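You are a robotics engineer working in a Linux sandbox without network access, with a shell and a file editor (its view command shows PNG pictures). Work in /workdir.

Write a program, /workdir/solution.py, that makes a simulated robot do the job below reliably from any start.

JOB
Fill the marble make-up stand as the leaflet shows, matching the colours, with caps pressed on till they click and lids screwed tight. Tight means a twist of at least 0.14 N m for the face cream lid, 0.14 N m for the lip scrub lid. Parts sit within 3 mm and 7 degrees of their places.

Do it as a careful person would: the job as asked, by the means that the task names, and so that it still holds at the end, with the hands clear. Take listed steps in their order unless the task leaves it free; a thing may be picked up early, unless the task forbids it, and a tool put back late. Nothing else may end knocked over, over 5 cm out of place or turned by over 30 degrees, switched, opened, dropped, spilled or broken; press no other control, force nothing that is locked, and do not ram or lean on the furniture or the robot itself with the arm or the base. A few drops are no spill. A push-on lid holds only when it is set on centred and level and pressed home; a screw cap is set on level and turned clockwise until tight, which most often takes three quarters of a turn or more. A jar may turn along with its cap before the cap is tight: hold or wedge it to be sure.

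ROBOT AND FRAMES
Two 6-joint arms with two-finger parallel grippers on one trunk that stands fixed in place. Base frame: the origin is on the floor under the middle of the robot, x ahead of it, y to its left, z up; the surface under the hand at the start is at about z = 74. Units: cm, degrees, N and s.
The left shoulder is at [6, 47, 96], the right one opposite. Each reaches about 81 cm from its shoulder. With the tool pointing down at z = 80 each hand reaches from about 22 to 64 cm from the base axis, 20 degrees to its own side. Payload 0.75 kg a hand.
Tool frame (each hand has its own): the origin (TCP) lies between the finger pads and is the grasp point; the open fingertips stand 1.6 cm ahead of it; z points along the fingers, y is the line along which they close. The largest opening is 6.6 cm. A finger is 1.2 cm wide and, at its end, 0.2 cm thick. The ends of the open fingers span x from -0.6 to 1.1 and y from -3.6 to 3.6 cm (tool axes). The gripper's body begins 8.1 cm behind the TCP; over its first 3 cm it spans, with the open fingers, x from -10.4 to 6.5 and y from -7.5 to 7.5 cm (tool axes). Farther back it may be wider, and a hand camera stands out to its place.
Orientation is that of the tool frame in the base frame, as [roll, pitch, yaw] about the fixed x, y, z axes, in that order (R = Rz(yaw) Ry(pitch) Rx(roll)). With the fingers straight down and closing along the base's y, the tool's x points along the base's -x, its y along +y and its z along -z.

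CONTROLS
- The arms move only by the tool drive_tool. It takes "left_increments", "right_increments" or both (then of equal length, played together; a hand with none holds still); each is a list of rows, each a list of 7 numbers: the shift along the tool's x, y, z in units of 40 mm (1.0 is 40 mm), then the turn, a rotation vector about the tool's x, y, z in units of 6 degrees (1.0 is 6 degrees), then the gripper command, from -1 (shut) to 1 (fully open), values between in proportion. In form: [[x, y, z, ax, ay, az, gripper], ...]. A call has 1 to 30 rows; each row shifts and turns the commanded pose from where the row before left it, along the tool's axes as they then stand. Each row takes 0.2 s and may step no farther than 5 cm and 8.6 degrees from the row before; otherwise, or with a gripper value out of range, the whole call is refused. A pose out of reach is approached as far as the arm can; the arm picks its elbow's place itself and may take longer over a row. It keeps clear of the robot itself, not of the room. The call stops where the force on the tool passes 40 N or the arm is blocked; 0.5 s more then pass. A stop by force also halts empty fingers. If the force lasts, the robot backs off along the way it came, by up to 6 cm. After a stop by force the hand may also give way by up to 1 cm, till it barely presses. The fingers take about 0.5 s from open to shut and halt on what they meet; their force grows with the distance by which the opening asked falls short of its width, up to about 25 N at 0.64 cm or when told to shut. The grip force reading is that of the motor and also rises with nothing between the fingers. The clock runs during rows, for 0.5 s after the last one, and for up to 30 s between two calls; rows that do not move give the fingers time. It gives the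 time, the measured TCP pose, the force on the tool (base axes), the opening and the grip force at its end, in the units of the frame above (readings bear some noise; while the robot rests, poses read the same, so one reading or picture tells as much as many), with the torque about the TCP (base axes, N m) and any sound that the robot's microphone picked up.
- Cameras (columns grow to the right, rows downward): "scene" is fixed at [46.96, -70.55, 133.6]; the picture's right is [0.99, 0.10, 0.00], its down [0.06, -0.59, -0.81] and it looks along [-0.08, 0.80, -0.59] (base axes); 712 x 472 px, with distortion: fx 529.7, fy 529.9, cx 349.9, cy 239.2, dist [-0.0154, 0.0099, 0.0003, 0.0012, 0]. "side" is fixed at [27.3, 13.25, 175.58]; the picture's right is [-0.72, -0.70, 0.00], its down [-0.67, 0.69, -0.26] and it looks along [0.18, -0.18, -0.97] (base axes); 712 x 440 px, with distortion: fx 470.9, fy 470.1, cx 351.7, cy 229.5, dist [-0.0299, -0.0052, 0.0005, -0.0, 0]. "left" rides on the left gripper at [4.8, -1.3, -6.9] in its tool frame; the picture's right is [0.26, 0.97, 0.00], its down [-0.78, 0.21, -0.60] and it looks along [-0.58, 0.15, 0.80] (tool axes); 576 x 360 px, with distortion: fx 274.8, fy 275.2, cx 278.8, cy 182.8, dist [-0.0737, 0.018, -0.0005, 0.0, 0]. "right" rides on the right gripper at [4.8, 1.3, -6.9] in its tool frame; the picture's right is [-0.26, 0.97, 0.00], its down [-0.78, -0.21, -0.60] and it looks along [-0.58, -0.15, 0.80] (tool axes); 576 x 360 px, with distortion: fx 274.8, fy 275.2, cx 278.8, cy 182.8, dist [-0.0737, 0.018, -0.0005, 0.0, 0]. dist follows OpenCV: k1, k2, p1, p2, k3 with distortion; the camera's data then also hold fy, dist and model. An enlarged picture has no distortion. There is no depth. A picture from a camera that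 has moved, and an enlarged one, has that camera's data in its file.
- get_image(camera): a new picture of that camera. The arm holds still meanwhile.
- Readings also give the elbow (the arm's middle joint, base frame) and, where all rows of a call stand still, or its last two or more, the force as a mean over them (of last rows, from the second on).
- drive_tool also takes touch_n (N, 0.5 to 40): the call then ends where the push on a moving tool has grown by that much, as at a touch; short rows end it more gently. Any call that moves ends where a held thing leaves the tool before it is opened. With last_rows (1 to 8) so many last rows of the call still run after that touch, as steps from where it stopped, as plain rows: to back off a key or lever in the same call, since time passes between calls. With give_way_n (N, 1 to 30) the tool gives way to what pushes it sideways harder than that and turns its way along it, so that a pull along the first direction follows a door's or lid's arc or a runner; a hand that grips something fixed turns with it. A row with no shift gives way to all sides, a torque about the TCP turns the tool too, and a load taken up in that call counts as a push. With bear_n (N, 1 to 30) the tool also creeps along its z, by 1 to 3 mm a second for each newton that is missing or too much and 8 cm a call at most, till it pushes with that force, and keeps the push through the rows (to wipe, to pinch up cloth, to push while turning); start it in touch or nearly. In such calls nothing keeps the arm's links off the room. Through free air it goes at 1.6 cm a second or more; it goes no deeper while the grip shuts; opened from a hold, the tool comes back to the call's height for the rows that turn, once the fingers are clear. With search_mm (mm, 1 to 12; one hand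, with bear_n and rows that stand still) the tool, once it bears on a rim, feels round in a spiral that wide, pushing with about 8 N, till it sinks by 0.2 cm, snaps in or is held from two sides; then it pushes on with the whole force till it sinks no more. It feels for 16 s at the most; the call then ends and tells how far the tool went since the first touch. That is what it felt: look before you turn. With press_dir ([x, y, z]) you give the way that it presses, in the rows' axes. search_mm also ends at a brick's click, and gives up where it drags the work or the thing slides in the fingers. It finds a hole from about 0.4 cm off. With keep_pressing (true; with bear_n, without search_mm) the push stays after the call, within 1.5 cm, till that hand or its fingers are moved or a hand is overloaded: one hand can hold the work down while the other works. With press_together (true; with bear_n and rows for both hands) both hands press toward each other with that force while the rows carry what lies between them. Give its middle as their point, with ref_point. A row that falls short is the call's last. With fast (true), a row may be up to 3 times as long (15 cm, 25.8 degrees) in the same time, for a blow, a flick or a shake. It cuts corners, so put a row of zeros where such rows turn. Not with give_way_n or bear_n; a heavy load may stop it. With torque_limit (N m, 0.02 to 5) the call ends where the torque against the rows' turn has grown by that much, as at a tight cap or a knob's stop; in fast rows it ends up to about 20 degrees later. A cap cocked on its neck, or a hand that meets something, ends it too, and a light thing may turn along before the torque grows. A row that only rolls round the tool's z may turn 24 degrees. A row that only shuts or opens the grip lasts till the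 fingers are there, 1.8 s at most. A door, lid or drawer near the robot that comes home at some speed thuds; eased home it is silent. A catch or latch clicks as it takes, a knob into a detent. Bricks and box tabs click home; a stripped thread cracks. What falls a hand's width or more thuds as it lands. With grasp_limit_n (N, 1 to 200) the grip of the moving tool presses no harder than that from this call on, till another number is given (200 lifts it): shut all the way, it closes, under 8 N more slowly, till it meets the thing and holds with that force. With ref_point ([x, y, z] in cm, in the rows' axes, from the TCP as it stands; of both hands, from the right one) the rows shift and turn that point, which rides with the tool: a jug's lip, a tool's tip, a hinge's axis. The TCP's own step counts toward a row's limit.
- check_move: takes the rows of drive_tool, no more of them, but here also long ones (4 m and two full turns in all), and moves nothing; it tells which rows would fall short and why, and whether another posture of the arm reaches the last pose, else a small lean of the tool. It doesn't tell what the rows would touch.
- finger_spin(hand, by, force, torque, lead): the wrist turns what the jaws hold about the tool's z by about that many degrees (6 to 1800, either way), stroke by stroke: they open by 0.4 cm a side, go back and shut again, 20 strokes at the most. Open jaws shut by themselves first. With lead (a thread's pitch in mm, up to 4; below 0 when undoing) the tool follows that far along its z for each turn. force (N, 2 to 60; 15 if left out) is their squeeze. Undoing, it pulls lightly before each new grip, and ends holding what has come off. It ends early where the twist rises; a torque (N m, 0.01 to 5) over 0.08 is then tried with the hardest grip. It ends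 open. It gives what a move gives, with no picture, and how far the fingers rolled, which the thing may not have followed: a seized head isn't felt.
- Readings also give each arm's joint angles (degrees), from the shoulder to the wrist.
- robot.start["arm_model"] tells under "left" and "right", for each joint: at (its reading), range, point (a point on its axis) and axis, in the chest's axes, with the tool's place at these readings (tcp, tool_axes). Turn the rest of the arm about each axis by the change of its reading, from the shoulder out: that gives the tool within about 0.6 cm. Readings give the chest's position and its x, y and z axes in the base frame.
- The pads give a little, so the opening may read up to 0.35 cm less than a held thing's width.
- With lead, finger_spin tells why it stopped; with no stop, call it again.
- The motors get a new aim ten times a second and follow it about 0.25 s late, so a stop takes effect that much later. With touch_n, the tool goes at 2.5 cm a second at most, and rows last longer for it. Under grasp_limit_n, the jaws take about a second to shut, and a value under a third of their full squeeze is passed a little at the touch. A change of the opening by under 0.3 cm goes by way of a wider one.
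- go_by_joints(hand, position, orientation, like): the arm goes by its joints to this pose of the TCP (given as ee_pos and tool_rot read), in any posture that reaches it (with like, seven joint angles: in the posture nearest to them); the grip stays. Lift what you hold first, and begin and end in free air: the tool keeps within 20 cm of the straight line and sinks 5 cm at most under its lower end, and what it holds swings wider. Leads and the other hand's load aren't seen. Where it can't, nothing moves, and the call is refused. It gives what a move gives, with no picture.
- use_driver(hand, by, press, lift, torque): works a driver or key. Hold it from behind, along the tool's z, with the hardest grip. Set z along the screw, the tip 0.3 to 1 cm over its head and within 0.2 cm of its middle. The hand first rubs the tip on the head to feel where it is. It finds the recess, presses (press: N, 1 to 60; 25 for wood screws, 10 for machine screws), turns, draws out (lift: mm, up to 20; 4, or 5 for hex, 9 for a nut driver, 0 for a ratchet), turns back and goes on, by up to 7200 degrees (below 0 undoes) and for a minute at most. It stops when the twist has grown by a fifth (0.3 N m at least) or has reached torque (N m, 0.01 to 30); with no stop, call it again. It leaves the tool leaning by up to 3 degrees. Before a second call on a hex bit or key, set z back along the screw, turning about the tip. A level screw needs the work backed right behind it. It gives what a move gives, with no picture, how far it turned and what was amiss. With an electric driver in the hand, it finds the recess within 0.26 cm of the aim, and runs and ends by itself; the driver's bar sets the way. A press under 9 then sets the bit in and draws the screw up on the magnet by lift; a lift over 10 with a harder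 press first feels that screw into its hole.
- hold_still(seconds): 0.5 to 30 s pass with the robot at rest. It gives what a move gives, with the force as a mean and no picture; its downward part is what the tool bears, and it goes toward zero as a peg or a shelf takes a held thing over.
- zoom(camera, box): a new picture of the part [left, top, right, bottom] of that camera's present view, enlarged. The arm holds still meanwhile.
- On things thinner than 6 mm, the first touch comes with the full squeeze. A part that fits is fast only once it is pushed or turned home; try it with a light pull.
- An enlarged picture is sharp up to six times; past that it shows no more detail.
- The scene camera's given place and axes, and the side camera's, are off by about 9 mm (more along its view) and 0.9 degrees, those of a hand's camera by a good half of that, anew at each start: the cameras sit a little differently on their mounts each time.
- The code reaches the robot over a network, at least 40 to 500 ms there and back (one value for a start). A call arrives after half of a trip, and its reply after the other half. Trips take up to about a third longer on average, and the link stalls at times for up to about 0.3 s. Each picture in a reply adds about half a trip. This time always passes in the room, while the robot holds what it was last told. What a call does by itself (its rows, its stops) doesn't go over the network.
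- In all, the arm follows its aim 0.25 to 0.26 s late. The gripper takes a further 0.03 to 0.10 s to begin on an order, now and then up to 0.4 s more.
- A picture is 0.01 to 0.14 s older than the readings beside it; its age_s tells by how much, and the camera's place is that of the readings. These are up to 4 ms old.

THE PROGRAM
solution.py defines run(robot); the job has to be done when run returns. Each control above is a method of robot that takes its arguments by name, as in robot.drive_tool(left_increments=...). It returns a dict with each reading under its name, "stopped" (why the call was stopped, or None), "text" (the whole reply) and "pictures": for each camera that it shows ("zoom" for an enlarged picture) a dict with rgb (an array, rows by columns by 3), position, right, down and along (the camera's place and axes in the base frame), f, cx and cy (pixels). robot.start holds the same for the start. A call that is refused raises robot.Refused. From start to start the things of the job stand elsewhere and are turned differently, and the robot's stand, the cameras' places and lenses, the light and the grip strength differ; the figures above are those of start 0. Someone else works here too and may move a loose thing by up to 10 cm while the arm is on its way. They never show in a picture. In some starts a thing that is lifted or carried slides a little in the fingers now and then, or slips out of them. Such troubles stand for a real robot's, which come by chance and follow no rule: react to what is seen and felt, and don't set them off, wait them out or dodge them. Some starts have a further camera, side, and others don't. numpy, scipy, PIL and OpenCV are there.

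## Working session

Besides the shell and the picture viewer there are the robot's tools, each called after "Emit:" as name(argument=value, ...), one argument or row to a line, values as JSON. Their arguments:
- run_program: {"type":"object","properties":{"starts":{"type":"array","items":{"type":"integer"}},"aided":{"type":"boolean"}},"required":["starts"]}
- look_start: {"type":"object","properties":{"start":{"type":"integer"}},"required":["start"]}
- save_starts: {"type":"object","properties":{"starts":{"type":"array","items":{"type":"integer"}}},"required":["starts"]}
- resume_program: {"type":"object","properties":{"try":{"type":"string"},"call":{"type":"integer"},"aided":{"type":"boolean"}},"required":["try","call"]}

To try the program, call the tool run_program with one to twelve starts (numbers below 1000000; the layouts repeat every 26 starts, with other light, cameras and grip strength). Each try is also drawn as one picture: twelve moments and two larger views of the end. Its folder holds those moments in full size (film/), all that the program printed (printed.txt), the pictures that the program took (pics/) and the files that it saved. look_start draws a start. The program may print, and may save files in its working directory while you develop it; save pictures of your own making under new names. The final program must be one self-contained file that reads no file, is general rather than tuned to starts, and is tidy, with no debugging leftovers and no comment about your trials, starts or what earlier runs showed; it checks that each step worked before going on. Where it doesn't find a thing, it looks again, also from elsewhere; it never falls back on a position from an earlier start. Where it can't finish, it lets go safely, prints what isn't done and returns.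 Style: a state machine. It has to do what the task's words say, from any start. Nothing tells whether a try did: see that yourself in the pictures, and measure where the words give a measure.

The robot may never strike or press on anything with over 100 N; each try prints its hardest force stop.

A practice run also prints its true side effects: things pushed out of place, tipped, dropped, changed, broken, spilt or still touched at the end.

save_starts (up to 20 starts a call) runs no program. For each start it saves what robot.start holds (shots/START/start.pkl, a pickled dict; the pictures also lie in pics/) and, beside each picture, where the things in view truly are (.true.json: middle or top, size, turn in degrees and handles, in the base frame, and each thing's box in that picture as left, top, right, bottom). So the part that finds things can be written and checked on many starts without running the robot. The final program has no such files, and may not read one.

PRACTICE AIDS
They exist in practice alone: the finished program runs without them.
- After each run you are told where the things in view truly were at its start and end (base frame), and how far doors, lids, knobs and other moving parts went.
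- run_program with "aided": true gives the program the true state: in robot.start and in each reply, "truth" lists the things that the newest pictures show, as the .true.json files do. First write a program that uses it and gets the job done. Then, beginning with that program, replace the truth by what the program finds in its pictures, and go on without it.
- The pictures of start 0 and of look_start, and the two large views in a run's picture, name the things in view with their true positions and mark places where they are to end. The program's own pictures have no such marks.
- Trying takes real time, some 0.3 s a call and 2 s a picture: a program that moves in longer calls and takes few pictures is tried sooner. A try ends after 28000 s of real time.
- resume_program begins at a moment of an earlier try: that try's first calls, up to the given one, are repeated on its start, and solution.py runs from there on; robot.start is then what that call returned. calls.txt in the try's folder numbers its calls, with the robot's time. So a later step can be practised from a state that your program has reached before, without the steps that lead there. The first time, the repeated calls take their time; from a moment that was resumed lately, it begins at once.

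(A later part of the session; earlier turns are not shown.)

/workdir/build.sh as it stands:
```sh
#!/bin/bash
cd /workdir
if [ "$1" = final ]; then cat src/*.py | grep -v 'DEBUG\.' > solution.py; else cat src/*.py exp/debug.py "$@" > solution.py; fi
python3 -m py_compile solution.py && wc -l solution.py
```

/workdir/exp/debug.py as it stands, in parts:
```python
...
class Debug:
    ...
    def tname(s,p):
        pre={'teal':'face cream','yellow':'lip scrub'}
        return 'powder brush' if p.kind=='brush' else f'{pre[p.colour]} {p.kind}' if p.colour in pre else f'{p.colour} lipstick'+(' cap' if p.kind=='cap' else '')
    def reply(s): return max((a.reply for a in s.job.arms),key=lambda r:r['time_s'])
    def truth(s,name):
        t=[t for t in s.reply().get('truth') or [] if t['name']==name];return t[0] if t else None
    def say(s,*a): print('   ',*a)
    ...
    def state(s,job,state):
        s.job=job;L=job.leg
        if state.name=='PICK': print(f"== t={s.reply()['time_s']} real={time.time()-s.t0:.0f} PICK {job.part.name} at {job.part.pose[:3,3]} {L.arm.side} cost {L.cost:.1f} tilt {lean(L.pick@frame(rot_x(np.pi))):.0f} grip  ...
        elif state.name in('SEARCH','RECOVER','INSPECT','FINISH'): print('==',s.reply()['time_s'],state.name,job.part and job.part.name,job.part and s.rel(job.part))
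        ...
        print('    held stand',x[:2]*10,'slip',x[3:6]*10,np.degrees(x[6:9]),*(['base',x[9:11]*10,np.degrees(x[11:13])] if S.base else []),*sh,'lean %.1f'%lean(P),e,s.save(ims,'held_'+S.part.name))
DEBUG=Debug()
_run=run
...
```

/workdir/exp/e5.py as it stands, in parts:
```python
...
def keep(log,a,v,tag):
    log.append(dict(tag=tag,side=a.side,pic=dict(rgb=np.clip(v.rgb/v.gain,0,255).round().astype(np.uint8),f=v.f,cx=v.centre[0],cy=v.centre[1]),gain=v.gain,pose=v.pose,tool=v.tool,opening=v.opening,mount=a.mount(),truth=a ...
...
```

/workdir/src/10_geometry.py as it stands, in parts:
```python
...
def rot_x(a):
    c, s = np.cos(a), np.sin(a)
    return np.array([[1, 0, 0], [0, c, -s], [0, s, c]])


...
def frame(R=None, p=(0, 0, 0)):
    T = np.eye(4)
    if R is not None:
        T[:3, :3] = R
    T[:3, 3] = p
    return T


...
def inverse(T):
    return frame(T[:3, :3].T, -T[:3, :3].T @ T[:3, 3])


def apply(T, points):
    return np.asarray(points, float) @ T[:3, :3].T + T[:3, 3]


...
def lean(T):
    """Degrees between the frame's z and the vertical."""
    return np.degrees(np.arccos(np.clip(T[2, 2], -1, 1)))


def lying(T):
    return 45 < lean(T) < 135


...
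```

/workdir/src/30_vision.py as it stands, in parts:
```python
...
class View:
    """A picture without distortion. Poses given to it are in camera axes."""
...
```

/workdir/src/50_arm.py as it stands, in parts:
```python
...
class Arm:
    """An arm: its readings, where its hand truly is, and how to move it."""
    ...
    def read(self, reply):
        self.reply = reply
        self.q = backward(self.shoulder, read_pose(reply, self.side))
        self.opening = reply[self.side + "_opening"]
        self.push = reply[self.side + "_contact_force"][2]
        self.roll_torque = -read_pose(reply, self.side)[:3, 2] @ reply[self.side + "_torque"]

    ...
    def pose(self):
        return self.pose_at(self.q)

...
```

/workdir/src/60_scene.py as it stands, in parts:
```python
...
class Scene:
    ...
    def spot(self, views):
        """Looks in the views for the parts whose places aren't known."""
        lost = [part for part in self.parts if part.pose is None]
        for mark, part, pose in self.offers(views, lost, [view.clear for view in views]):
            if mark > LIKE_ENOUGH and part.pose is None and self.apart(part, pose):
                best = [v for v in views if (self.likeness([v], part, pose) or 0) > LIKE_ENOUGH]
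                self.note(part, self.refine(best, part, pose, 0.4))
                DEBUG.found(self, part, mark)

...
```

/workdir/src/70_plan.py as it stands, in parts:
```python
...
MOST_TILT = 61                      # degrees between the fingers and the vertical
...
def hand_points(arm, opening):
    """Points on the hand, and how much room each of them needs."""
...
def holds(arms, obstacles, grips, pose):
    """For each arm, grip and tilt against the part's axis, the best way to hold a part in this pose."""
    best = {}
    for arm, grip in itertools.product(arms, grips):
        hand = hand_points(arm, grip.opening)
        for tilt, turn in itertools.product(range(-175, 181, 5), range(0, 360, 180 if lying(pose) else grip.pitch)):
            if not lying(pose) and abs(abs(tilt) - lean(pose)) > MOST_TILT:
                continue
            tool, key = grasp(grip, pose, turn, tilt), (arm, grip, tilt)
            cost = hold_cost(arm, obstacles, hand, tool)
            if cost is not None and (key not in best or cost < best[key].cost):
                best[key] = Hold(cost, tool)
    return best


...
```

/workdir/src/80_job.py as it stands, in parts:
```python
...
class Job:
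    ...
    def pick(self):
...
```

```bash
cd /workdir && python3 - <<'E'
p='/workdir/src/70_plan.py';s=open(p).read()
a=s.index('    best = {}\n    for arm, grip in');b=s.index('            tool, key = grasp')
s=s[:a]+'''    best = {}
    tilts = [tilt for tilt in range(-175, 181, 5) if abs(abs(tilt) - lean(pose)) <= MOST_TILT]
    for arm, grip in itertools.product(arms, grips):
        hand = hand_points(arm, grip.opening)
        for tilt, turn in itertools.product(tilts, range(0, 360, 180 if lying(pose) else grip.pitch)):
'''+s[b:]
open(p,'w').write(s)
p='/workdir/src/10_geometry.py';s=open(p).read()
s=s.replace("np.degrees(np.arccos(np.clip(T[2, 2], -1, 1)))","math.degrees(math.acos(max(-1, min(1, T[2, 2]))))")
open(p,'w').write(s)
p='/workdir/src/60_scene.py';s=open(p).read()
s=s.replace('''        lost = [part for part in self.parts if part.pose is None]
''','''        lost = [part for part in self.parts if part.pose is None]
        DEBUG.keep(self, views)
''')
open(p,'w').write(s)
p='/workdir/exp/debug.py';s=open(p).read()
s=s.replace("DEBUG=Debug()",'''    def keep(s,scene,views):
        s.k=getattr(s,'k',0)+1
        if s.k<12 and views: pickle.dump(dict(views=[dict(pic=v.pic,gain=v.gain,pose=v.pose,tool=v.tool,clear=v.clear>.5,opening=v.opening) for v in views],truth=dict(s.T),stand=scene.stand,leaflet=scene.leaflet,colours=scene.colours,parts=[(p.pose,p.placed) for p in scene.parts]),open(f'views{s.k:02d}.pkl','wb'))
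    def watch(s,arm,r):
        job=s.job
        if not job: return
        held=s.tname(job.part) if job.part and job.leg and (job.held is not None or s.st in('TIGHTEN','RELEASE')) else None
        for t in r.get('truth') or []:
            n=t['name'];o=s.T.get(n);s.T[n]=t
            if n==held:
                if arm is job.arm and job.held is not None and s.st in('PICK','CARRY','AIM'):
                    rel=apply(inverse(arm.pose),t['centre'])
                    if s.inhand is not None and norm(rel-s.inhand)>.45: print('    ~~',r['time_s'],s.st,'INHAND',n,(rel-s.inhand)*10,t['centre'],'tilt',t['tilt'],'op',arm.opening,'stop',r['stopped'],r.get('heard',''))
                    s.inhand=rel
            elif o and (norm(np.subtract(t['centre'],o['centre']))>.35 or abs(t['tilt']-o['tilt'])>8): print('    ~~',r['time_s'],s.st,'MOVED',n,o['centre'],'->',t['centre'],'tilt',t['tilt'],'yaw',t['yaw'],r.get('heard',''))
        if not held: s.inhand=None
        if r.get('stopped'): print('    ~~',r['time_s'],'STOP',r['stopped'],'op',arm.opening,'tcp',arm.pose[:3,3],r.get('heard',''))
DEBUG=Debug();DEBUG.inhand=None;DEBUG.st=''
_read=Arm.read
def _rd(a,r): _read(a,r);DEBUG.watch(a,r)
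Arm.read=_rd
_vi=View.__init__
def _v(v,pic,gain): _vi(v,pic,gain);v.pic={k:pic[k] for k in('rgb','f','cx','cy')}
View.__init__=_v''')
s=s.replace("s.job=job;L=job.leg","s.job=job;L=job.leg;s.st=state.name")
s=s.replace("tilt {lean(L.pick@frame(rot_x(np.pi))):.0f}","tilt {np.degrees(np.arctan2(-L.pick[2,0],-L.pick[2,2])):.0f}")
s=s.replace("""t=[t for t in s.reply().get('truth') or [] if t['name']==name];return t[0] if t else None""","""t=[t for t in s.reply().get('truth') or [] if t['name']==name];return t[0] if t else s.T.get(name)""")
open(p,'w').write(s)
E
OMP_NUM_THREADS=1 timeout 200 python3 an40.py 11; ./build.sh
```

```text
11 redlip:l15(3) oralip:l30(5) pinlip:l35(7) purlip:l5>36,8 purlip:r35(5) brolip:l-0>36,8 brolip:r30(3) redcap:r20>34,3 redcap:l20(3) oracap:l35(6) pincap:r10>34,3 pincap:l30(6) purcap:r35(7) brocap:r25(3) yelpot:l35(5) brobru:r35>38,16 teapot:r25>38,0 teapot:l15(2) tealid:l10(1) yellid:r25(3) brobru:l15(2) UNDONE [] 110
1941 solution.py
```

Emit:
run_program(
  starts=[0,2,3,4,5,6,7,8,9,10,11,12],
  aided=true,
)

```text
start 0: the simulator could not run this start; take another

start 2: the program did not end by itself; ended at 131 s after 52 calls; force stops 0; side effects: none; picture: runs/016_start2/film.png
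truly, at the start (base frame, cm): marble make-up stand middle [52.3, 2.9, 75.5], turned -107.0 degrees; red lipstick middle [54.6, 26.3, 77.2], turned -77.0 degrees; orange lipstick middle [41.8, 38.8, 77.2], turned -117.0 degrees; pink lipstick middle [36.0, 15.8, 77.2], turned -96.0 degrees; purple lipstick middle [41.6, 23.8, 77.2], turned -92.0 degrees; brown lipstick middle [47.2, 24.7, 77.2], turned -85.0 degrees; face cream pot middle [60.7, -19.3, 75.8], turned -85.0 degrees; lip scrub pot middle [61.0, 27.5, 75.8], turned -125.0 degrees; powder brush middle [67.3, -4.3, 78.1], turned -117.0 degrees; red lipstick cap middle [51.5, -20.5, 75.9], turned -110.0 degrees; orange lipstick cap middle [36.6, -13.3, 75.9], turned -112.0 degrees; pink lipstick cap middle [52.1, -26.6, 75.9], turned -64.0 degrees; purple lipstick cap middle [46.1, -20.3, 75.9], turned -88.0 degrees; brown lipstick cap middle [50.2, -15.7, 75.9], turned -72.0 degrees; face cream lid middle [52.3, 35.0, 74.7], turned -96.0 degrees; lip scrub lid middle [66.9, -26.0, 74.7], turned -82.0 degrees
truly, at the end (base frame, cm): marble make-up stand middle [52.3, 2.9, 75.5], turned -107.0 degrees; red lipstick middle [54.6, 26.3, 77.2], turned -77.0 degrees; orange lipstick middle [41.8, 38.8, 77.2], turned -117.0 degrees; pink lipstick middle [36.0, 15.8, 77.2], turned -96.0 degrees; purple lipstick middle [41.6, 23.8, 77.2], turned -92.0 degrees; brown lipstick middle [47.2, 24.7, 77.2], turned -85.0 degrees; face cream pot middle [60.7, -19.3, 75.8], turned -85.0 degrees; lip scrub pot middle [61.0, 27.5, 75.8], turned -125.0 degrees; powder brush middle [67.3, -4.3, 78.1], turned -117.0 degrees; red lipstick cap middle [51.5, -20.5, 75.9], turned -110.0 degrees; orange lipstick cap middle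 [36.6, -13.3, 75.9], turned -112.0 degrees; pink lipstick cap middle [52.1, -26.6, 75.9], turned -64.0 degrees; purple lipstick cap middle [46.1, -20.3, 75.9], turned -88.0 degrees; brown lipstick cap middle [50.2, -15.7, 75.9], turned -72.0 degrees; face cream lid middle [52.3, 35.0, 74.7], turned -96.0 degrees; lip scrub lid middle [66.9, -26.0, 74.7], turned -82.0 degrees

start 3: the program ran to its end; ended at 3831 s after 1559 calls; force stops 0; side effects: none; picture: runs/016_start3/film.png
truly, at the start (base frame, cm): marble make-up stand middle [56.6, 6.3, 75.5], turned -88.0 degrees; red lipstick middle [40.7, 21.6, 77.2], turned -93.0 degrees; orange lipstick middle [40.6, 32.0, 77.2], turned -114.0 degrees; pink lipstick middle [35.8, 12.8, 77.2], turned -99.0 degrees; purple lipstick middle [52.6, 33.0, 77.2], turned -116.0 degrees; brown lipstick middle [60.4, 23.3, 77.2], turned -69.0 degrees; face cream pot middle [59.6, -16.0, 75.8], turned -112.0 degrees; lip scrub pot middle [62.7, 29.6, 75.8], turned -83.0 degrees; powder brush middle [68.1, -12.8, 78.1], turned -86.0 degrees; red lipstick cap middle [51.7, -24.4, 75.9], turned -90.0 degrees; orange lipstick cap middle [45.4, -9.0, 75.9], turned -106.0 degrees; pink lipstick cap middle [50.8, -32.5, 75.9], turned -106.0 degrees; purple lipstick cap middle [37.5, -22.4, 75.9], turned -72.0 degrees; brown lipstick cap middle [42.8, -14.8, 75.9], turned -104.0 degrees; face cream lid middle [70.8, 33.0, 74.7], turned -67.0 degrees; lip scrub lid middle [61.5, -29.8, 74.7], turned -80.0 degrees
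truly, at the end (base frame, cm): marble make-up stand middle [56.6, 6.3, 75.5], turned -88.0 degrees; red lipstick middle [60.3, 16.4, 78.6], turned -115.0 degrees; orange lipstick middle [60.5, 11.4, 78.6], turned 118.0 degrees; pink lipstick middle [60.6, 6.4, 78.6], turned 25.0 degrees; purple lipstick middle [60.8, 1.4, 78.6], turned 139.0 degrees; brown lipstick middle [60.9, -3.6, 78.6], turned -164.0 degrees; face cream pot middle [53.2, 13.7, 77.6], turned -90.0 degrees; lip scrub pot middle [53.6, -1.3, 77.6], turned 0.0 degrees; powder brush middle [53.4, 6.2, 79.5], turned -61.0 degrees; red lipstick cap middle [60.3, 16.4, 80.6], turned -96.0 degrees; orange lipstick cap middle [60.5, 11.4, 80.6], turned -45.0 degrees; pink lipstick cap middle [60.6, 6.4, 80.6], turned -29.0 degrees; purple lipstick cap middle [60.8, 1.4, 80.6], turned -153.0 degrees; brown lipstick cap middle [60.9, -3.6, 80.6], turned -38.0 degrees; face cream lid middle [53.2, 13.7, 79.4], turned -154.0 degrees; lip scrub lid middle [53.6, -1.3, 79.4], turned -124.0 degrees

start 4: the simulator could not run this start; take another

start 5: the program ran to its end; ended at 3512 s after 1459 calls; force stops 0; side effects: none; picture: runs/016_start5/film.png
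truly, at the start (base frame, cm): marble make-up stand middle [54.1, 6.5, 75.5], turned -113.0 degrees; red lipstick middle [51.2, 25.2, 77.2], turned -100.0 degrees; orange lipstick middle [58.4, 30.0, 77.2], turned -89.0 degrees; pink lipstick middle [44.1, 25.3, 77.2], turned -110.0 degrees; purple lipstick middle [53.4, 31.5, 77.2], turned -82.0 degrees; brown lipstick middle [38.4, 30.0, 77.2], turned -72.0 degrees; face cream pot middle [61.9, -17.0, 75.8], turned -112.0 degrees; lip scrub pot middle [64.3, 28.4, 75.8], turned -118.0 degrees; powder brush middle [70.3, -16.7, 78.1], turned -80.0 degrees; red lipstick cap middle [64.1, -24.6, 75.9], turned -85.0 degrees; orange lipstick cap middle [42.8, -15.1, 75.9], turned -117.0 degrees; pink lipstick cap middle [47.4, -16.1, 75.9], turned -106.0 degrees; purple lipstick cap middle [44.0, -20.1, 75.9], turned -93.0 degrees; brown lipstick cap middle [54.2, -14.7, 75.9], turned -103.0 degrees; face cream lid middle [61.7, 35.2, 74.7], turned -81.0 degrees; lip scrub lid middle [55.7, -30.2, 74.7], turned -72.0 degrees
truly, at the end (base frame, cm): marble make-up stand middle [54.1, 6.5, 75.5], turned -113.0 degrees; red lipstick middle [61.7, 14.1, 78.6], turned -136.0 degrees; orange lipstick middle [59.7, 9.5, 78.6], turned -85.0 degrees; pink lipstick middle [57.8, 4.9, 78.6], turned -171.0 degrees; purple lipstick middle [55.9, 0.3, 78.6], turned -33.0 degrees; brown lipstick middle [54.0, -4.3, 78.6], turned -112.0 degrees; face cream pot middle [54.0, 14.6, 77.6], turned -114.0 degrees; lip scrub pot middle [48.3, 0.8, 77.6], turned -114.0 degrees; powder brush middle [51.1, 7.7, 79.5], turned -60.0 degrees; red lipstick cap middle [61.7, 14.1, 80.6], turned -10.0 degrees; orange lipstick cap middle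 [59.7, 9.5, 80.6], turned -72.0 degrees; pink lipstick cap middle [57.8, 4.9, 80.6], turned -41.0 degrees; purple lipstick cap middle [55.9, 0.3, 80.6], turned -56.0 degrees; brown lipstick cap middle [54.0, -4.3, 80.6], turned -79.0 degrees; face cream lid middle [54.0, 14.6, 79.4], turned 163.0 degrees; lip scrub lid middle [48.3, 0.8, 79.4], turned -100.0 degrees

start 6: the program ran to its end; ended at 3913 s after 1588 calls; force stops 12, the hardest at 40 N; side effects: none; picture: runs/016_start6/film.png
truly, at the start (base frame, cm): marble make-up stand middle [54.3, 4.8, 75.5], turned -89.0 degrees; red lipstick middle [42.1, 13.3, 77.2], turned -103.0 degrees; orange lipstick middle [60.9, 42.6, 77.2], turned -72.0 degrees; pink lipstick middle [40.3, 27.0, 77.2], turned -104.0 degrees; purple lipstick middle [49.0, 27.7, 77.2], turned -97.0 degrees; brown lipstick middle [44.1, 31.6, 77.2], turned -60.0 degrees; face cream pot middle [62.2, -16.1, 75.8], turned -101.0 degrees; lip scrub pot middle [67.5, 17.0, 75.8], turned -104.0 degrees; powder brush middle [66.2, -5.9, 78.1], turned -85.0 degrees; red lipstick cap middle [42.4, -20.0, 75.9], turned -99.0 degrees; orange lipstick cap middle [47.6, -17.4, 75.9], turned -75.0 degrees; pink lipstick cap middle [55.9, -29.6, 75.9], turned -67.0 degrees; purple lipstick cap middle [39.1, -9.7, 75.9], turned -121.0 degrees; brown lipstick cap middle [55.8, -12.6, 75.9], turned -63.0 degrees; face cream lid middle [58.5, 33.3, 74.7], turned -102.0 degrees; lip scrub lid middle [61.5, -30.1, 74.7], turned -119.0 degrees
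truly, at the end (base frame, cm): marble make-up stand middle [54.3, 4.8, 75.5], turned -89.0 degrees; red lipstick middle [58.2, 14.9, 78.6], turned -86.0 degrees; orange lipstick middle [58.3, 9.8, 78.6], turned -108.0 degrees; pink lipstick middle [58.3, 4.9, 78.6], turned 135.0 degrees; purple lipstick middle [37.4, -0.4, 77.2], turned 164.0 degrees; brown lipstick middle [58.4, -5.2, 78.6], turned -149.0 degrees; face cream pot middle [51.1, 12.3, 77.6], turned -1.0 degrees; lip scrub pot middle [51.2, -2.7, 77.6], turned 89.0 degrees; powder brush middle [51.1, 4.8, 79.5], turned -58.0 degrees; red lipstick cap middle [58.2, 14.9, 80.6], turned -22.0 degrees; orange lipstick cap middle [58.3, 9.8, 80.6], turned -27.0 degrees; pink lipstick cap middle [58.3, 4.9, 80.6], turned 16.0 degrees; purple lipstick cap middle [39.1, -9.7, 75.9], turned -121.0 degrees; brown lipstick cap middle [58.4, -5.2, 80.6], turned -37.0 degrees; face cream lid middle [51.1, 12.3, 79.4], turned 167.0 degrees; lip scrub lid middle [51.2, -2.7, 79.4], turned 144.0 degrees

start 7: the program did not end by itself; ended at 121 s after 48 calls; force stops 0; side effects: none; picture: runs/016_start7/film.png
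truly, at the start (base frame, cm): marble make-up stand middle [57.2, 7.9, 75.5], turned -84.0 degrees; red lipstick middle [51.9, 25.7, 77.2], turned -98.0 degrees; orange lipstick middle [39.9, 36.9, 77.2], turned -95.0 degrees; pink lipstick middle [56.6, 27.1, 77.2], turned -67.0 degrees; purple lipstick middle [43.6, 25.2, 77.2], turned -104.0 degrees; brown lipstick middle [44.5, 20.7, 77.2], turned -64.0 degrees; face cream pot middle [59.5, -14.2, 75.8], turned -44.0 degrees; lip scrub pot middle [63.6, 27.6, 75.8], turned -125.0 degrees; powder brush middle [68.1, -16.2, 78.1], turned -92.0 degrees; red lipstick cap middle [53.4, -23.0, 75.9], turned -71.0 degrees; orange lipstick cap middle [37.2, -12.8, 75.9], turned -122.0 degrees; pink lipstick cap middle [51.2, -28.8, 75.9], turned -87.0 degrees; purple lipstick cap middle [34.2, -8.8, 75.9], turned -92.0 degrees; brown lipstick cap middle [42.6, -14.4, 75.9], turned -122.0 degrees; face cream lid middle [53.6, 37.8, 74.7], turned -123.0 degrees; lip scrub lid middle [57.7, -30.0, 74.7], turned -88.0 degrees
truly, at the end (base frame, cm): marble make-up stand middle [57.2, 7.9, 75.5], turned -84.0 degrees; red lipstick middle [51.9, 25.7, 77.2], turned -98.0 degrees; orange lipstick middle [39.9, 36.9, 77.2], turned -95.0 degrees; pink lipstick middle [56.6, 27.1, 77.2], turned -67.0 degrees; purple lipstick middle [43.6, 25.2, 77.2], turned -104.0 degrees; brown lipstick middle [44.5, 20.7, 77.2], turned -64.0 degrees; face cream pot middle [59.5, -14.2, 75.8], turned -44.0 degrees; lip scrub pot middle [63.6, 27.6, 75.8], turned -125.0 degrees; powder brush middle [68.1, -16.2, 78.1], turned -92.0 degrees; red lipstick cap middle [53.4, -23.0, 75.9], turned -71.0 degrees; orange lipstick cap middle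 [37.2, -12.8, 75.9], turned -122.0 degrees; pink lipstick cap middle [51.2, -28.8, 75.9], turned -87.0 degrees; purple lipstick cap middle [34.2, -8.8, 75.9], turned -92.0 degrees; brown lipstick cap middle [42.6, -14.4, 75.9], turned -122.0 degrees; face cream lid middle [53.6, 37.8, 74.7], turned -123.0 degrees; lip scrub lid middle [57.7, -30.0, 74.7], turned -88.0 degrees

start 8: the program ran to its end; ended at 3613 s after 1391 calls; force stops 0; side effects: none; picture: runs/016_start8/film.png
truly, at the start (base frame, cm): marble make-up stand middle [56.1, 5.9, 75.5], turned -101.0 degrees; red lipstick middle [39.8, 21.2, 77.2], turned -106.0 degrees; orange lipstick middle [48.1, 35.4, 77.2], turned -76.0 degrees; pink lipstick middle [39.7, 16.7, 77.2], turned -91.0 degrees; purple lipstick middle [43.2, 26.1, 77.2], turned -114.0 degrees; brown lipstick middle [54.8, 35.6, 77.2], turned -100.0 degrees; face cream pot middle [59.4, -19.0, 75.8], turned -73.0 degrees; lip scrub pot middle [61.1, 29.1, 75.8], turned -118.0 degrees; powder brush middle [67.6, -17.3, 78.1], turned -55.0 degrees; red lipstick cap middle [43.1, -8.6, 75.9], turned -122.0 degrees; orange lipstick cap middle [43.5, -14.1, 75.9], turned -61.0 degrees; pink lipstick cap middle [42.4, -26.3, 75.9], turned -115.0 degrees; purple lipstick cap middle [52.6, -22.0, 75.9], turned -91.0 degrees; brown lipstick cap middle [59.5, -12.7, 75.9], turned -115.0 degrees; face cream lid middle [67.5, 34.1, 74.7], turned -91.0 degrees; lip scrub lid middle [62.9, -28.6, 74.7], turned -78.0 degrees
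truly, at the end (base frame, cm): marble make-up stand middle [56.1, 5.9, 75.5], turned -101.0 degrees; red lipstick middle [62.0, 15.0, 78.6], turned -16.0 degrees; orange lipstick middle [61.0, 10.0, 78.6], turned -1.0 degrees; pink lipstick middle [60.0, 5.1, 78.6], turned -126.0 degrees; purple lipstick middle [59.0, 0.2, 78.6], turned 168.0 degrees; brown lipstick middle [58.0, -4.6, 78.6], turned -175.0 degrees; face cream pot middle [54.4, 13.9, 77.6], turned -13.0 degrees; lip scrub pot middle [51.5, -0.8, 77.6], turned -103.0 degrees; powder brush middle [52.9, 6.6, 79.5], turned -33.0 degrees; red lipstick cap middle [62.0, 15.0, 80.6], turned -111.0 degrees; orange lipstick cap middle [61.0, 10.0, 80.6], turned 27.0 degrees; pink lipstick cap middle [60.0, 5.1, 80.6], turned -22.0 degrees; purple lipstick cap middle [59.0, 0.2, 80.6], turned -21.0 degrees; brown lipstick cap middle [58.0, -4.6, 80.6], turned -77.0 degrees; face cream lid middle [54.4, 13.9, 79.4], turned 174.0 degrees; lip scrub lid middle [51.5, -0.8, 79.4], turned -161.0 degrees

start 9: the simulator could not run this start; take another

start 10: the simulator could not run this start; take another

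start 11: the simulator could not run this start; take another

start 12: the simulator could not run this start; take another
```

```bash
cd /workdir; ls -la --time-style=full-iso runs | tail -8 | cut -c30-; for k in 2 7; do echo "--- $k"; grep -v '^\s*$' runs/016_start$k/printed.txt | tail -20 | cut -c1-220; tail -3 runs/016_start$k/calls.txt; done; for k in 3 5 6 8; do echo "--- $k"; grep -E '~~|!!|SEARCH|RECOVER|FINISH|Not done|filled|update' runs/016_start$k/printed.txt | cut -c1-230 | head -50; grep PICK runs/016_start$k/printed.txt | sed -n '1p;$p' | cut -c1-60; done
```

```text
96 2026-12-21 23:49:18.087282699 +0000 016_start2
88 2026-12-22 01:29:18.571489502 +0000 016_start3
96 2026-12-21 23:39:41.927262842 +0000 016_start4
88 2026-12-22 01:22:31.019475456 +0000 016_start5
88 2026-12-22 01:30:49.695492643 +0000 016_start6
96 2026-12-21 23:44:05.187271915 +0000 016_start7
88 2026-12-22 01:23:26.271477360 +0000 016_start8
96 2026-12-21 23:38:33.319260478 +0000 016_start9
--- 2
50 124.0 s zoom
51 130.1 s drive_tool
52 130.9 s zoom
--- 7
46 113.7 s drive_tool
47 113.8 s zoom
48 120.8 s drive_tool
--- 3
    ~~ 520.4 CARRY INHAND orange lipstick [-5.4 -2.9  1.2] [53.2, 18.6, 88.2] tilt 12 op 1.29 stop None 
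    ~~ 526.7 CARRY INHAND orange lipstick [-4.6  3.7  2.5] [60.3, 11.0, 87.3] tilt 1 op 1.29 stop None 
    ~~ 651.8 CARRY INHAND pink lipstick [-3.  -4.8 -1.4] [47.8, 10.6, 88.0] tilt 23 op 1.29 stop None 
    ~~ 659.1 CARRY INHAND pink lipstick [ 6.5 -5.3 -1.6] [60.5, 6.4, 87.6] tilt 1 op 1.29 stop None 
    ~~ 919.7 CARRY INHAND purple lipstick [ 0.6 -6.  -0.5] [58.4, 1.9, 87.9] tilt 3 op 1.28 stop None 
    ~~ 1172.4 CARRY INHAND brown lipstick [-0.1 -6.1 -1.3] [60.9, -3.4, 88.4] tilt 0 op 1.3 stop None 
    ~~ 1541.9 CARRY INHAND orange lipstick cap [ 2.6 -4.3 -3.9] [60.1, 10.7, 87.1] tilt 1 op 1.88 stop None 
    ~~ 1952.8 CARRY INHAND purple lipstick cap [ 4.1 -5.5 -3.2] [57.6, -6.2, 86.3] tilt 15 op 1.83 stop None 
    ~~ 2102.9 CARRY INHAND brown lipstick cap [ 4.5  2.  -2. ] [56.8, -4.1, 86.6] tilt 7 op 1.85 stop None 
    ~~ 2375.1 CARRY INHAND face cream pot [ 4.2 -4.4  2.3] [52.8, 13.0, 86.5] tilt 1 op 4.12 stop None 
    ~~ 2502.8 CARRY INHAND lip scrub pot [-1.5  9.1  2.7] [35.1, 2.8, 86.6] tilt 2 op 4.12 stop None 
    ~~ 2575.0 PICK MOVED lip scrub pot [34.8, 2.3, 75.8] -> [25.7, -0.8, 75.8] tilt 0 yaw 178.0 
!!  pick, yellow pot: it is no longer there
== 2575.0 RECOVER yellow pot TRUE [25.7, -0.8, 75.8] foot 74.0 tilt 0 yaw 178.0
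== 2581.6 SEARCH yellow pot TRUE [25.7, -0.8, 75.8] foot 74.0 tilt 0 yaw 178.0
    ~~ 2663.0 CARRY INHAND lip scrub pot [ 3.8 -2.   2.2] [37.7, 0.5, 86.5] tilt 20 op 4.11 stop None 
    ~~ 2669.6 CARRY INHAND lip scrub pot [ 1.  -8.5 -1.1] [51.1, -0.9, 85.7] tilt 5 op 4.11 stop None 
!!  carry, yellow pot: it sits too askew in the fingers
== 2678.4 RECOVER yellow pot TRUE [51.9, -0.9, 86.5] foot 84.5 tilt 3 yaw 11.0
    ~~ 2697.8 CARRY INHAND lip scrub pot [ 1.1  7.8 -1.5] [37.9, -0.4, 87.4] tilt 1 op 4.11 stop None 
    ~~ 2812.9 CARRY INHAND lip scrub pot [-2.5 -4.6  1.1] [50.0, -0.1, 86.9] tilt 7 op 4.12 stop None 
    ~~ 3452.2 TIGHTEN MOVED lip scrub pot [53.6, -1.3, 78.0] -> [53.6, -1.3, 77.6] tilt 0 yaw 2.0 
== 3819.4 FINISH None None
The stand is filled.
== t=282.1 real=1222 PICK red lipstick at [40.5 22.1 74. ] l
== t=3651.9 real=6213 PICK brush at [ 68.  -12.1  73.9] righ
--- 5
    ~~ 620.0 CARRY INHAND pink lipstick [ 0.2 -4.1 -2.2] [57.8, 5.2, 87.9] tilt 1 op 1.3 stop None 
    ~~ 1196.5 CARRY INHAND red lipstick cap [-3.7  2.9 -0.1] [36.2, 0.1, 87.2] tilt 2 op 1.86 stop None 
    ~~ 1403.6 PICK MOVED orange lipstick cap [42.8, -15.1, 75.9] -> [36.2, -11.4, 75.9] tilt 0 yaw -116.0 
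!!  pick, orange cap: it is no longer there
== 1403.6 RECOVER orange cap TRUE [36.2, -11.4, 75.9] foot 74.0 tilt 0 yaw -116.0
== 1410.1 SEARCH orange cap TRUE [36.2, -11.4, 75.9] foot 74.0 tilt 0 yaw -116.0
    ~~ 1722.4 CARRY INHAND pink lipstick cap [ 3.6  3.  -0. ] [58.1, 5.0, 87.1] tilt 1 op 1.89 stop None 
!!  carry, purple cap: it sits too askew in the fingers
== 1872.8 RECOVER purple cap TRUE [56.1, 0.3, 86.7] foot 84.8 tilt 0 yaw -13.0
    ~~ 3043.6 CARRY INHAND lip scrub lid [-2.3  5.1  0.2] [48.5, 0.5, 85.7] tilt 1 op 3.77 stop None 
== 3501.5 FINISH None None
The stand is filled.
== t=289.1 real=1214 PICK red lipstick at [51.6 25.2 74.1] l
== t=3341.0 real=5848 PICK brush at [ 70.8 -16.7  73.9] righ
--- 6
    ~~ 973.7 CARRY INHAND purple lipstick [ 5.4 -0.3 -8.4] [56.5, -1.6, 89.2] tilt 2 op 1.31 stop stopped in row 24 (right hand): the force on the tool passed its limit at 40 N (the readings are from after the stop); the commanded
    ~~ 973.7 STOP stopped in row 24 (right hand): the force on the tool passed its limit at 40 N (the readings are from after the stop); the commanded pose is now the measured one op 1.31 tcp [57.2 -0.7 90.6] 
!!  carry, purple lipstick: stopped in row 24 (right hand): the force on the tool passed its limit at 40 N (the readings are from after the stop); the commanded pose is now the measured one
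== 973.7 RECOVER purple lipstick TRUE [56.5, -1.6, 89.2] foot 86.0 tilt 2 yaw -168.0
    ~~ 976.1 STOP stopped in row 4 (right hand): the force on the tool passed its limit at 40 N (the readings are from after the stop); the commanded pose is now the measured one op 1.31 tcp [55.9 -1.9 90.5] 
!!  recover, purple lipstick: stopped in row 4 (right hand): the force on the tool passed its limit at 40 N (the readings are from after the stop); the commanded pose is now the measured one
== 976.1 RECOVER purple lipstick TRUE [54.9, -3.1, 88.4] foot 85.0 tilt 9 yaw -168.0
    ~~ 978.1 STOP stopped in row 3 (right hand): the force on the tool passed its limit at 40 N (the readings are from after the stop); the commanded pose is now the measured one op 1.31 tcp [54.9 -2.8 89.5] 
!!  recover, purple lipstick: stopped in row 3 (right hand): the force on the tool passed its limit at 40 N (the readings are from after the stop); the commanded pose is now the measured one
== 978.1 RECOVER purple lipstick TRUE [54.0, -3.8, 88.0] foot 84.6 tilt 12 yaw -168.0
    ~~ 980.7 STOP stopped in row 5 (right hand): the force on the tool passed its limit at 40 N (the readings are from after the stop); the commanded pose is now the measured one op 1.31 tcp [53.6 -3.9 89.3] 
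!!  recover, purple lipstick: stopped in row 5 (right hand): the force on the tool passed its limit at 40 N (the readings are from after the stop); the commanded pose is now the measured one
== 980.7 RECOVER purple lipstick TRUE [52.5, -5.1, 87.7] foot 84.3 tilt 17 yaw -168.0
    ~~ 990.1 CARRY INHAND purple lipstick [-5.8  0.1  8.1] [38.0, 0.2, 88.7] tilt 2 op 1.31 stop None 
    ~~ 1106.1 CARRY INHAND purple lipstick [ 7.   0.5 -5.9] [56.6, -1.1, 89.2] tilt 2 op 1.3 stop stopped in row 24 (right hand): the force on the tool passed its limit at 40 N (the readings are from after the stop); the commanded
    ~~ 1106.1 STOP stopped in row 24 (right hand): the force on the tool passed its limit at 40 N (the readings are from after the stop); the commanded pose is now the measured one op 1.3 tcp [57.3 -0.3 90.9] 
!!  carry, purple lipstick: stopped in row 24 (right hand): the force on the tool passed its limit at 40 N (the readings are from after the stop); the commanded pose is now the measured one
== 1106.1 RECOVER purple lipstick TRUE [56.6, -1.1, 89.2] foot 86.0 tilt 2 yaw 149.0
    ~~ 1108.0 STOP stopped in row 4 (right hand): the force on the tool passed its limit at 40 N (the readings are from after the stop); the commanded pose is now the measured one op 1.3 tcp [56.8 -0.8 90.6] 
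!!  recover, purple lipstick: stopped in row 4 (right hand): the force on the tool passed its limit at 40 N (the readings are from after the stop); the commanded pose is now the measured one
== 1108.0 RECOVER purple lipstick TRUE [56.1, -1.6, 89.3] foot 86.1 tilt 3 yaw 150.0
    ~~ 1110.1 STOP stopped in row 4 (right hand): the force on the tool passed its limit at 40 N (the readings are from after the stop); the commanded pose is now the measured one op 1.3 tcp [55.9 -1.5 90.4] 
!!  recover, purple lipstick: stopped in row 4 (right hand): the force on the tool passed its limit at 40 N (the readings are from after the stop); the commanded pose is now the measured one
== 1110.1 RECOVER purple lipstick TRUE [55.1, -2.5, 88.6] foot 85.4 tilt 7 yaw 150.0
    ~~ 1112.1 STOP stopped in row 4 (right hand): the force on the tool passed its limit at 40 N (the readings are from after the stop); the commanded pose is now the measured one op 1.3 tcp [55.4 -1.8 91.3] 
!!  recover, purple lipstick: stopped in row 4 (right hand): the force on the tool passed its limit at 40 N (the readings are from after the stop); the commanded pose is now the measured one
== 1112.1 RECOVER purple lipstick TRUE [54.4, -2.9, 89.3] foot 86.0 tilt 9 yaw 150.0
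    ~~ 1114.6 STOP stopped in row 3 (right hand): the force on the tool passed its limit at 40 N (the readings are from after the stop); the commanded pose is now the measured one op 1.3 tcp [53.8 -3.3 89.4] 
!!  recover, purple lipstick: stopped in row 3 (right hand): the force on the tool passed its limit at 40 N (the readings are from after the stop); the commanded pose is now the measured one
== 1114.6 RECOVER purple lipstick TRUE [52.7, -4.5, 87.7] foot 84.3 tilt 16 yaw 150.0
    ~~ 1116.6 STOP stopped in row 4 (right hand): the force on the tool passed its limit at 40 N (the readings are from after the stop); the commanded pose is now the measured one op 1.3 tcp [53.1 -3.9 89.4] 
!!  recover, purple lipstick: stopped in row 4 (right hand): the force on the tool passed its limit at 40 N (the readings are from after the stop); the commanded pose is now the measured one
== 1116.6 RECOVER purple lipstick TRUE [51.9, -5.2, 87.5] foot 84.1 tilt 19 yaw 150.0
    ~~ 1118.6 STOP stopped in row 4 (right hand): the force on the tool passed its limit at 40 N (the readings are from after the stop); the commanded pose is now the measured one op 1.3 tcp [52.2 -4.7 89. ] 
!!  recover, purple lipstick: stopped in row 4 (right hand): the force on the tool passed its limit at 40 N (the readings are from after the stop); the commanded pose is now the measured one
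== 1118.6 RECOVER purple lipstick TRUE [51.1, -5.8, 87.6] foot 84.2 tilt 21 yaw 150.0
    ~~ 1120.8 STOP stopped in row 4 (right hand): the force on the tool passed its limit at 40 N (the readings are from after the stop); the commanded pose is now the measured one op 1.3 tcp [51.4 -5.4 89.2] 
!!  recover, purple lipstick: stopped in row 4 (right hand): the force on the tool passed its limit at 40 N (the readings are from after the stop); the commanded pose is now the measured one
== 1120.8 RECOVER purple lipstick TRUE [50.1, -6.8, 87.3] foot 83.9 tilt 25 yaw 150.0
    ~~ 1130.3 CARRY INHAND purple lipstick [-6.  -1.   7.3] [37.5, -0.2, 88.1] tilt 3 op 1.3 stop None 
    ~~ 1515.2 STOP stopped in row 29 (left hand): the arm was blocked (hand on the other arm); the commanded pose is now the measured one op 6.58 tcp [31.8 22.1 95.9] 
!!  carry, red cap: stopped in row 29 (left hand): the arm was blocked (hand on the other arm); the commanded pose is now the measured one
== 1515.2 RECOVER red cap TRUE [35.5, 4.2, 85.8] foot 83.9 tilt 3 yaw -39.0
    ~~ 2310.0 CARRY INHAND face cream pot [-3.5 -3.7  2.1] [33.3, 6.0, 86.4] tilt 1 op 4.13 stop None 
    ~~ 2548.3 CARRY MOVED purple lipstick [37.8, 0.0, 77.2] -> [37.4, -0.4, 77.2] tilt 0 yaw 164.0 
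    ~~ 2548.3 CARRY INHAND lip scrub pot [174.7  71.9  36.1] [34.5, 3.8, 76.1] tilt 90 op 0.01 stop stopped in row 1 (right hand): the held thing left the tool; the commanded pose is now the measured one 
    ~~ 2548.3 STOP stopped in row 1 (right hand): the held thing left the tool; the commanded pose is now the measured one op 0.01 tcp [49.3 -0.6 88.8] 
!!  carry, yellow pot: stopped in row 1 (right hand): the held thing left the tool; the commanded pose is now the measured one
== 2548.3 RECOVER yellow pot TRUE [34.5, 3.8, 76.1] foot 74.0 tilt 90 yaw 78.0
== 2551.0 SEARCH yellow pot TRUE [34.5, 3.8, 76.1] foot 74.0 tilt 90 yaw 78.0
== t=280.4 real=1223 PICK yellow pot at [67.3 17.2 73.9] lef
== t=3753.1 real=6325 PICK brush at [66.2 -5.6 73.9] right c
--- 8
    ~~ 389.6 CARRY INHAND red lipstick [ 5.7 -2.5 -2.3] [59.6, 15.7, 87.9] tilt 3 op 1.3 stop None 
    update gone [] {'brown cap': 0.38} d8
    ~~ 537.0 CARRY INHAND orange lipstick [ 4.7 -0.8  0.2] [58.4, 22.6, 87.6] tilt 12 op 1.31 stop None 
    ~~ 669.6 CARRY INHAND pink lipstick [ 0.2 -6.4 -1.1] [59.8, 5.0, 87.7] tilt 1 op 1.31 stop None 
    update gone [('pink cap', 'TRUE [42.4, -26.3, 75.9] foot 74.0 tilt 0 yaw -115.0')] {} d21
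!!  pick, purple lipstick: things around it have been moved
== 755.7 RECOVER purple lipstick TRUE [43.2, 26.1, 77.2] foot 74.0 tilt 0 yaw -114.0
    ~~ 950.6 CARRY INHAND purple lipstick [ 9.5 -6.  -4.2] [58.5, 0.6, 88.1] tilt 1 op 1.27 stop None 
    ~~ 1204.8 CARRY INHAND brown lipstick [ 5.2 -4.  -0.8] [58.4, -4.4, 88.2] tilt 1 op 1.29 stop None 
    update gone [('pink cap', 'TRUE [42.4, -26.3, 75.9] foot 74.0 tilt 0 yaw -115.0')] {} d45
!!  pick, red cap: things around it have been moved
== 1279.2 RECOVER red cap TRUE [43.1, -8.6, 75.9] foot 74.0 tilt 0 yaw -122.0
    ~~ 1598.9 CARRY INHAND orange lipstick cap [ 6.4  3.2 -4. ] [60.8, 10.0, 87.0] tilt 1 op 1.9 stop None 
    ~~ 1756.7 CARRY INHAND pink lipstick cap [-4.9  3.7 -2.1] [33.9, -3.4, 86.9] tilt 1 op 1.84 stop None 
    ~~ 1834.5 PICK MOVED pink lipstick cap [33.6, -2.9, 75.9] -> [33.7, -9.7, 75.9] tilt 0 yaw -92.0 
!!  pick, pink cap: it is no longer there
== 1834.5 RECOVER pink cap TRUE [33.7, -9.7, 75.9] foot 74.0 tilt 0 yaw -92.0
    ~~ 1838.7 RECOVER MOVED pink lipstick cap [33.7, -9.7, 75.9] -> [33.7, -11.0, 75.9] tilt 0 yaw -93.0 
== 1841.6 SEARCH pink cap TRUE [33.7, -11.0, 75.9] foot 74.0 tilt 0 yaw -93.0
    ~~ 1921.6 CARRY INHAND pink lipstick cap [ 5.4  4.  -4.1] [59.8, 4.9, 87.1] tilt 1 op 1.86 stop None 
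    ~~ 2078.1 CARRY INHAND purple lipstick cap [ 1.1  9.2 -0.5] [58.0, -3.8, 86.7] tilt 7 op 1.87 stop None 
    ~~ 2211.0 CARRY INHAND brown lipstick cap [-0.7  6.6  0.3] [58.2, -4.6, 87.5] tilt 1 op 1.89 stop None 
    ~~ 2356.7 CARRY INHAND face cream pot [-4.1  3.4 -1.3] [37.2, -0.4, 87.3] tilt 1 op 4.11 stop None 
    ~~ 2469.4 CARRY INHAND face cream pot [ 2.7  4.2 -0.8] [54.0, 13.6, 86.8] tilt 1 op 4.11 stop None 
    ~~ 2605.9 AIM INHAND lip scrub pot [-13.9  -5.7 -11.8] [52.2, -1.7, 82.2] tilt 3 op 4.11 stop None 
    ~~ 3497.4 CARRY INHAND powder brush [-5.1  3.   1.9] [54.0, 6.7, 89.4] tilt 2 op 3.13 stop None 
== 3601.1 FINISH None None
The stand is filled.
== t=305.9 real=1241 PICK red lipstick at [40.4 21.4 74.1] l
== t=3436.5 real=5835 PICK brush at [ 68.7 -16.8  74.1] righ
```

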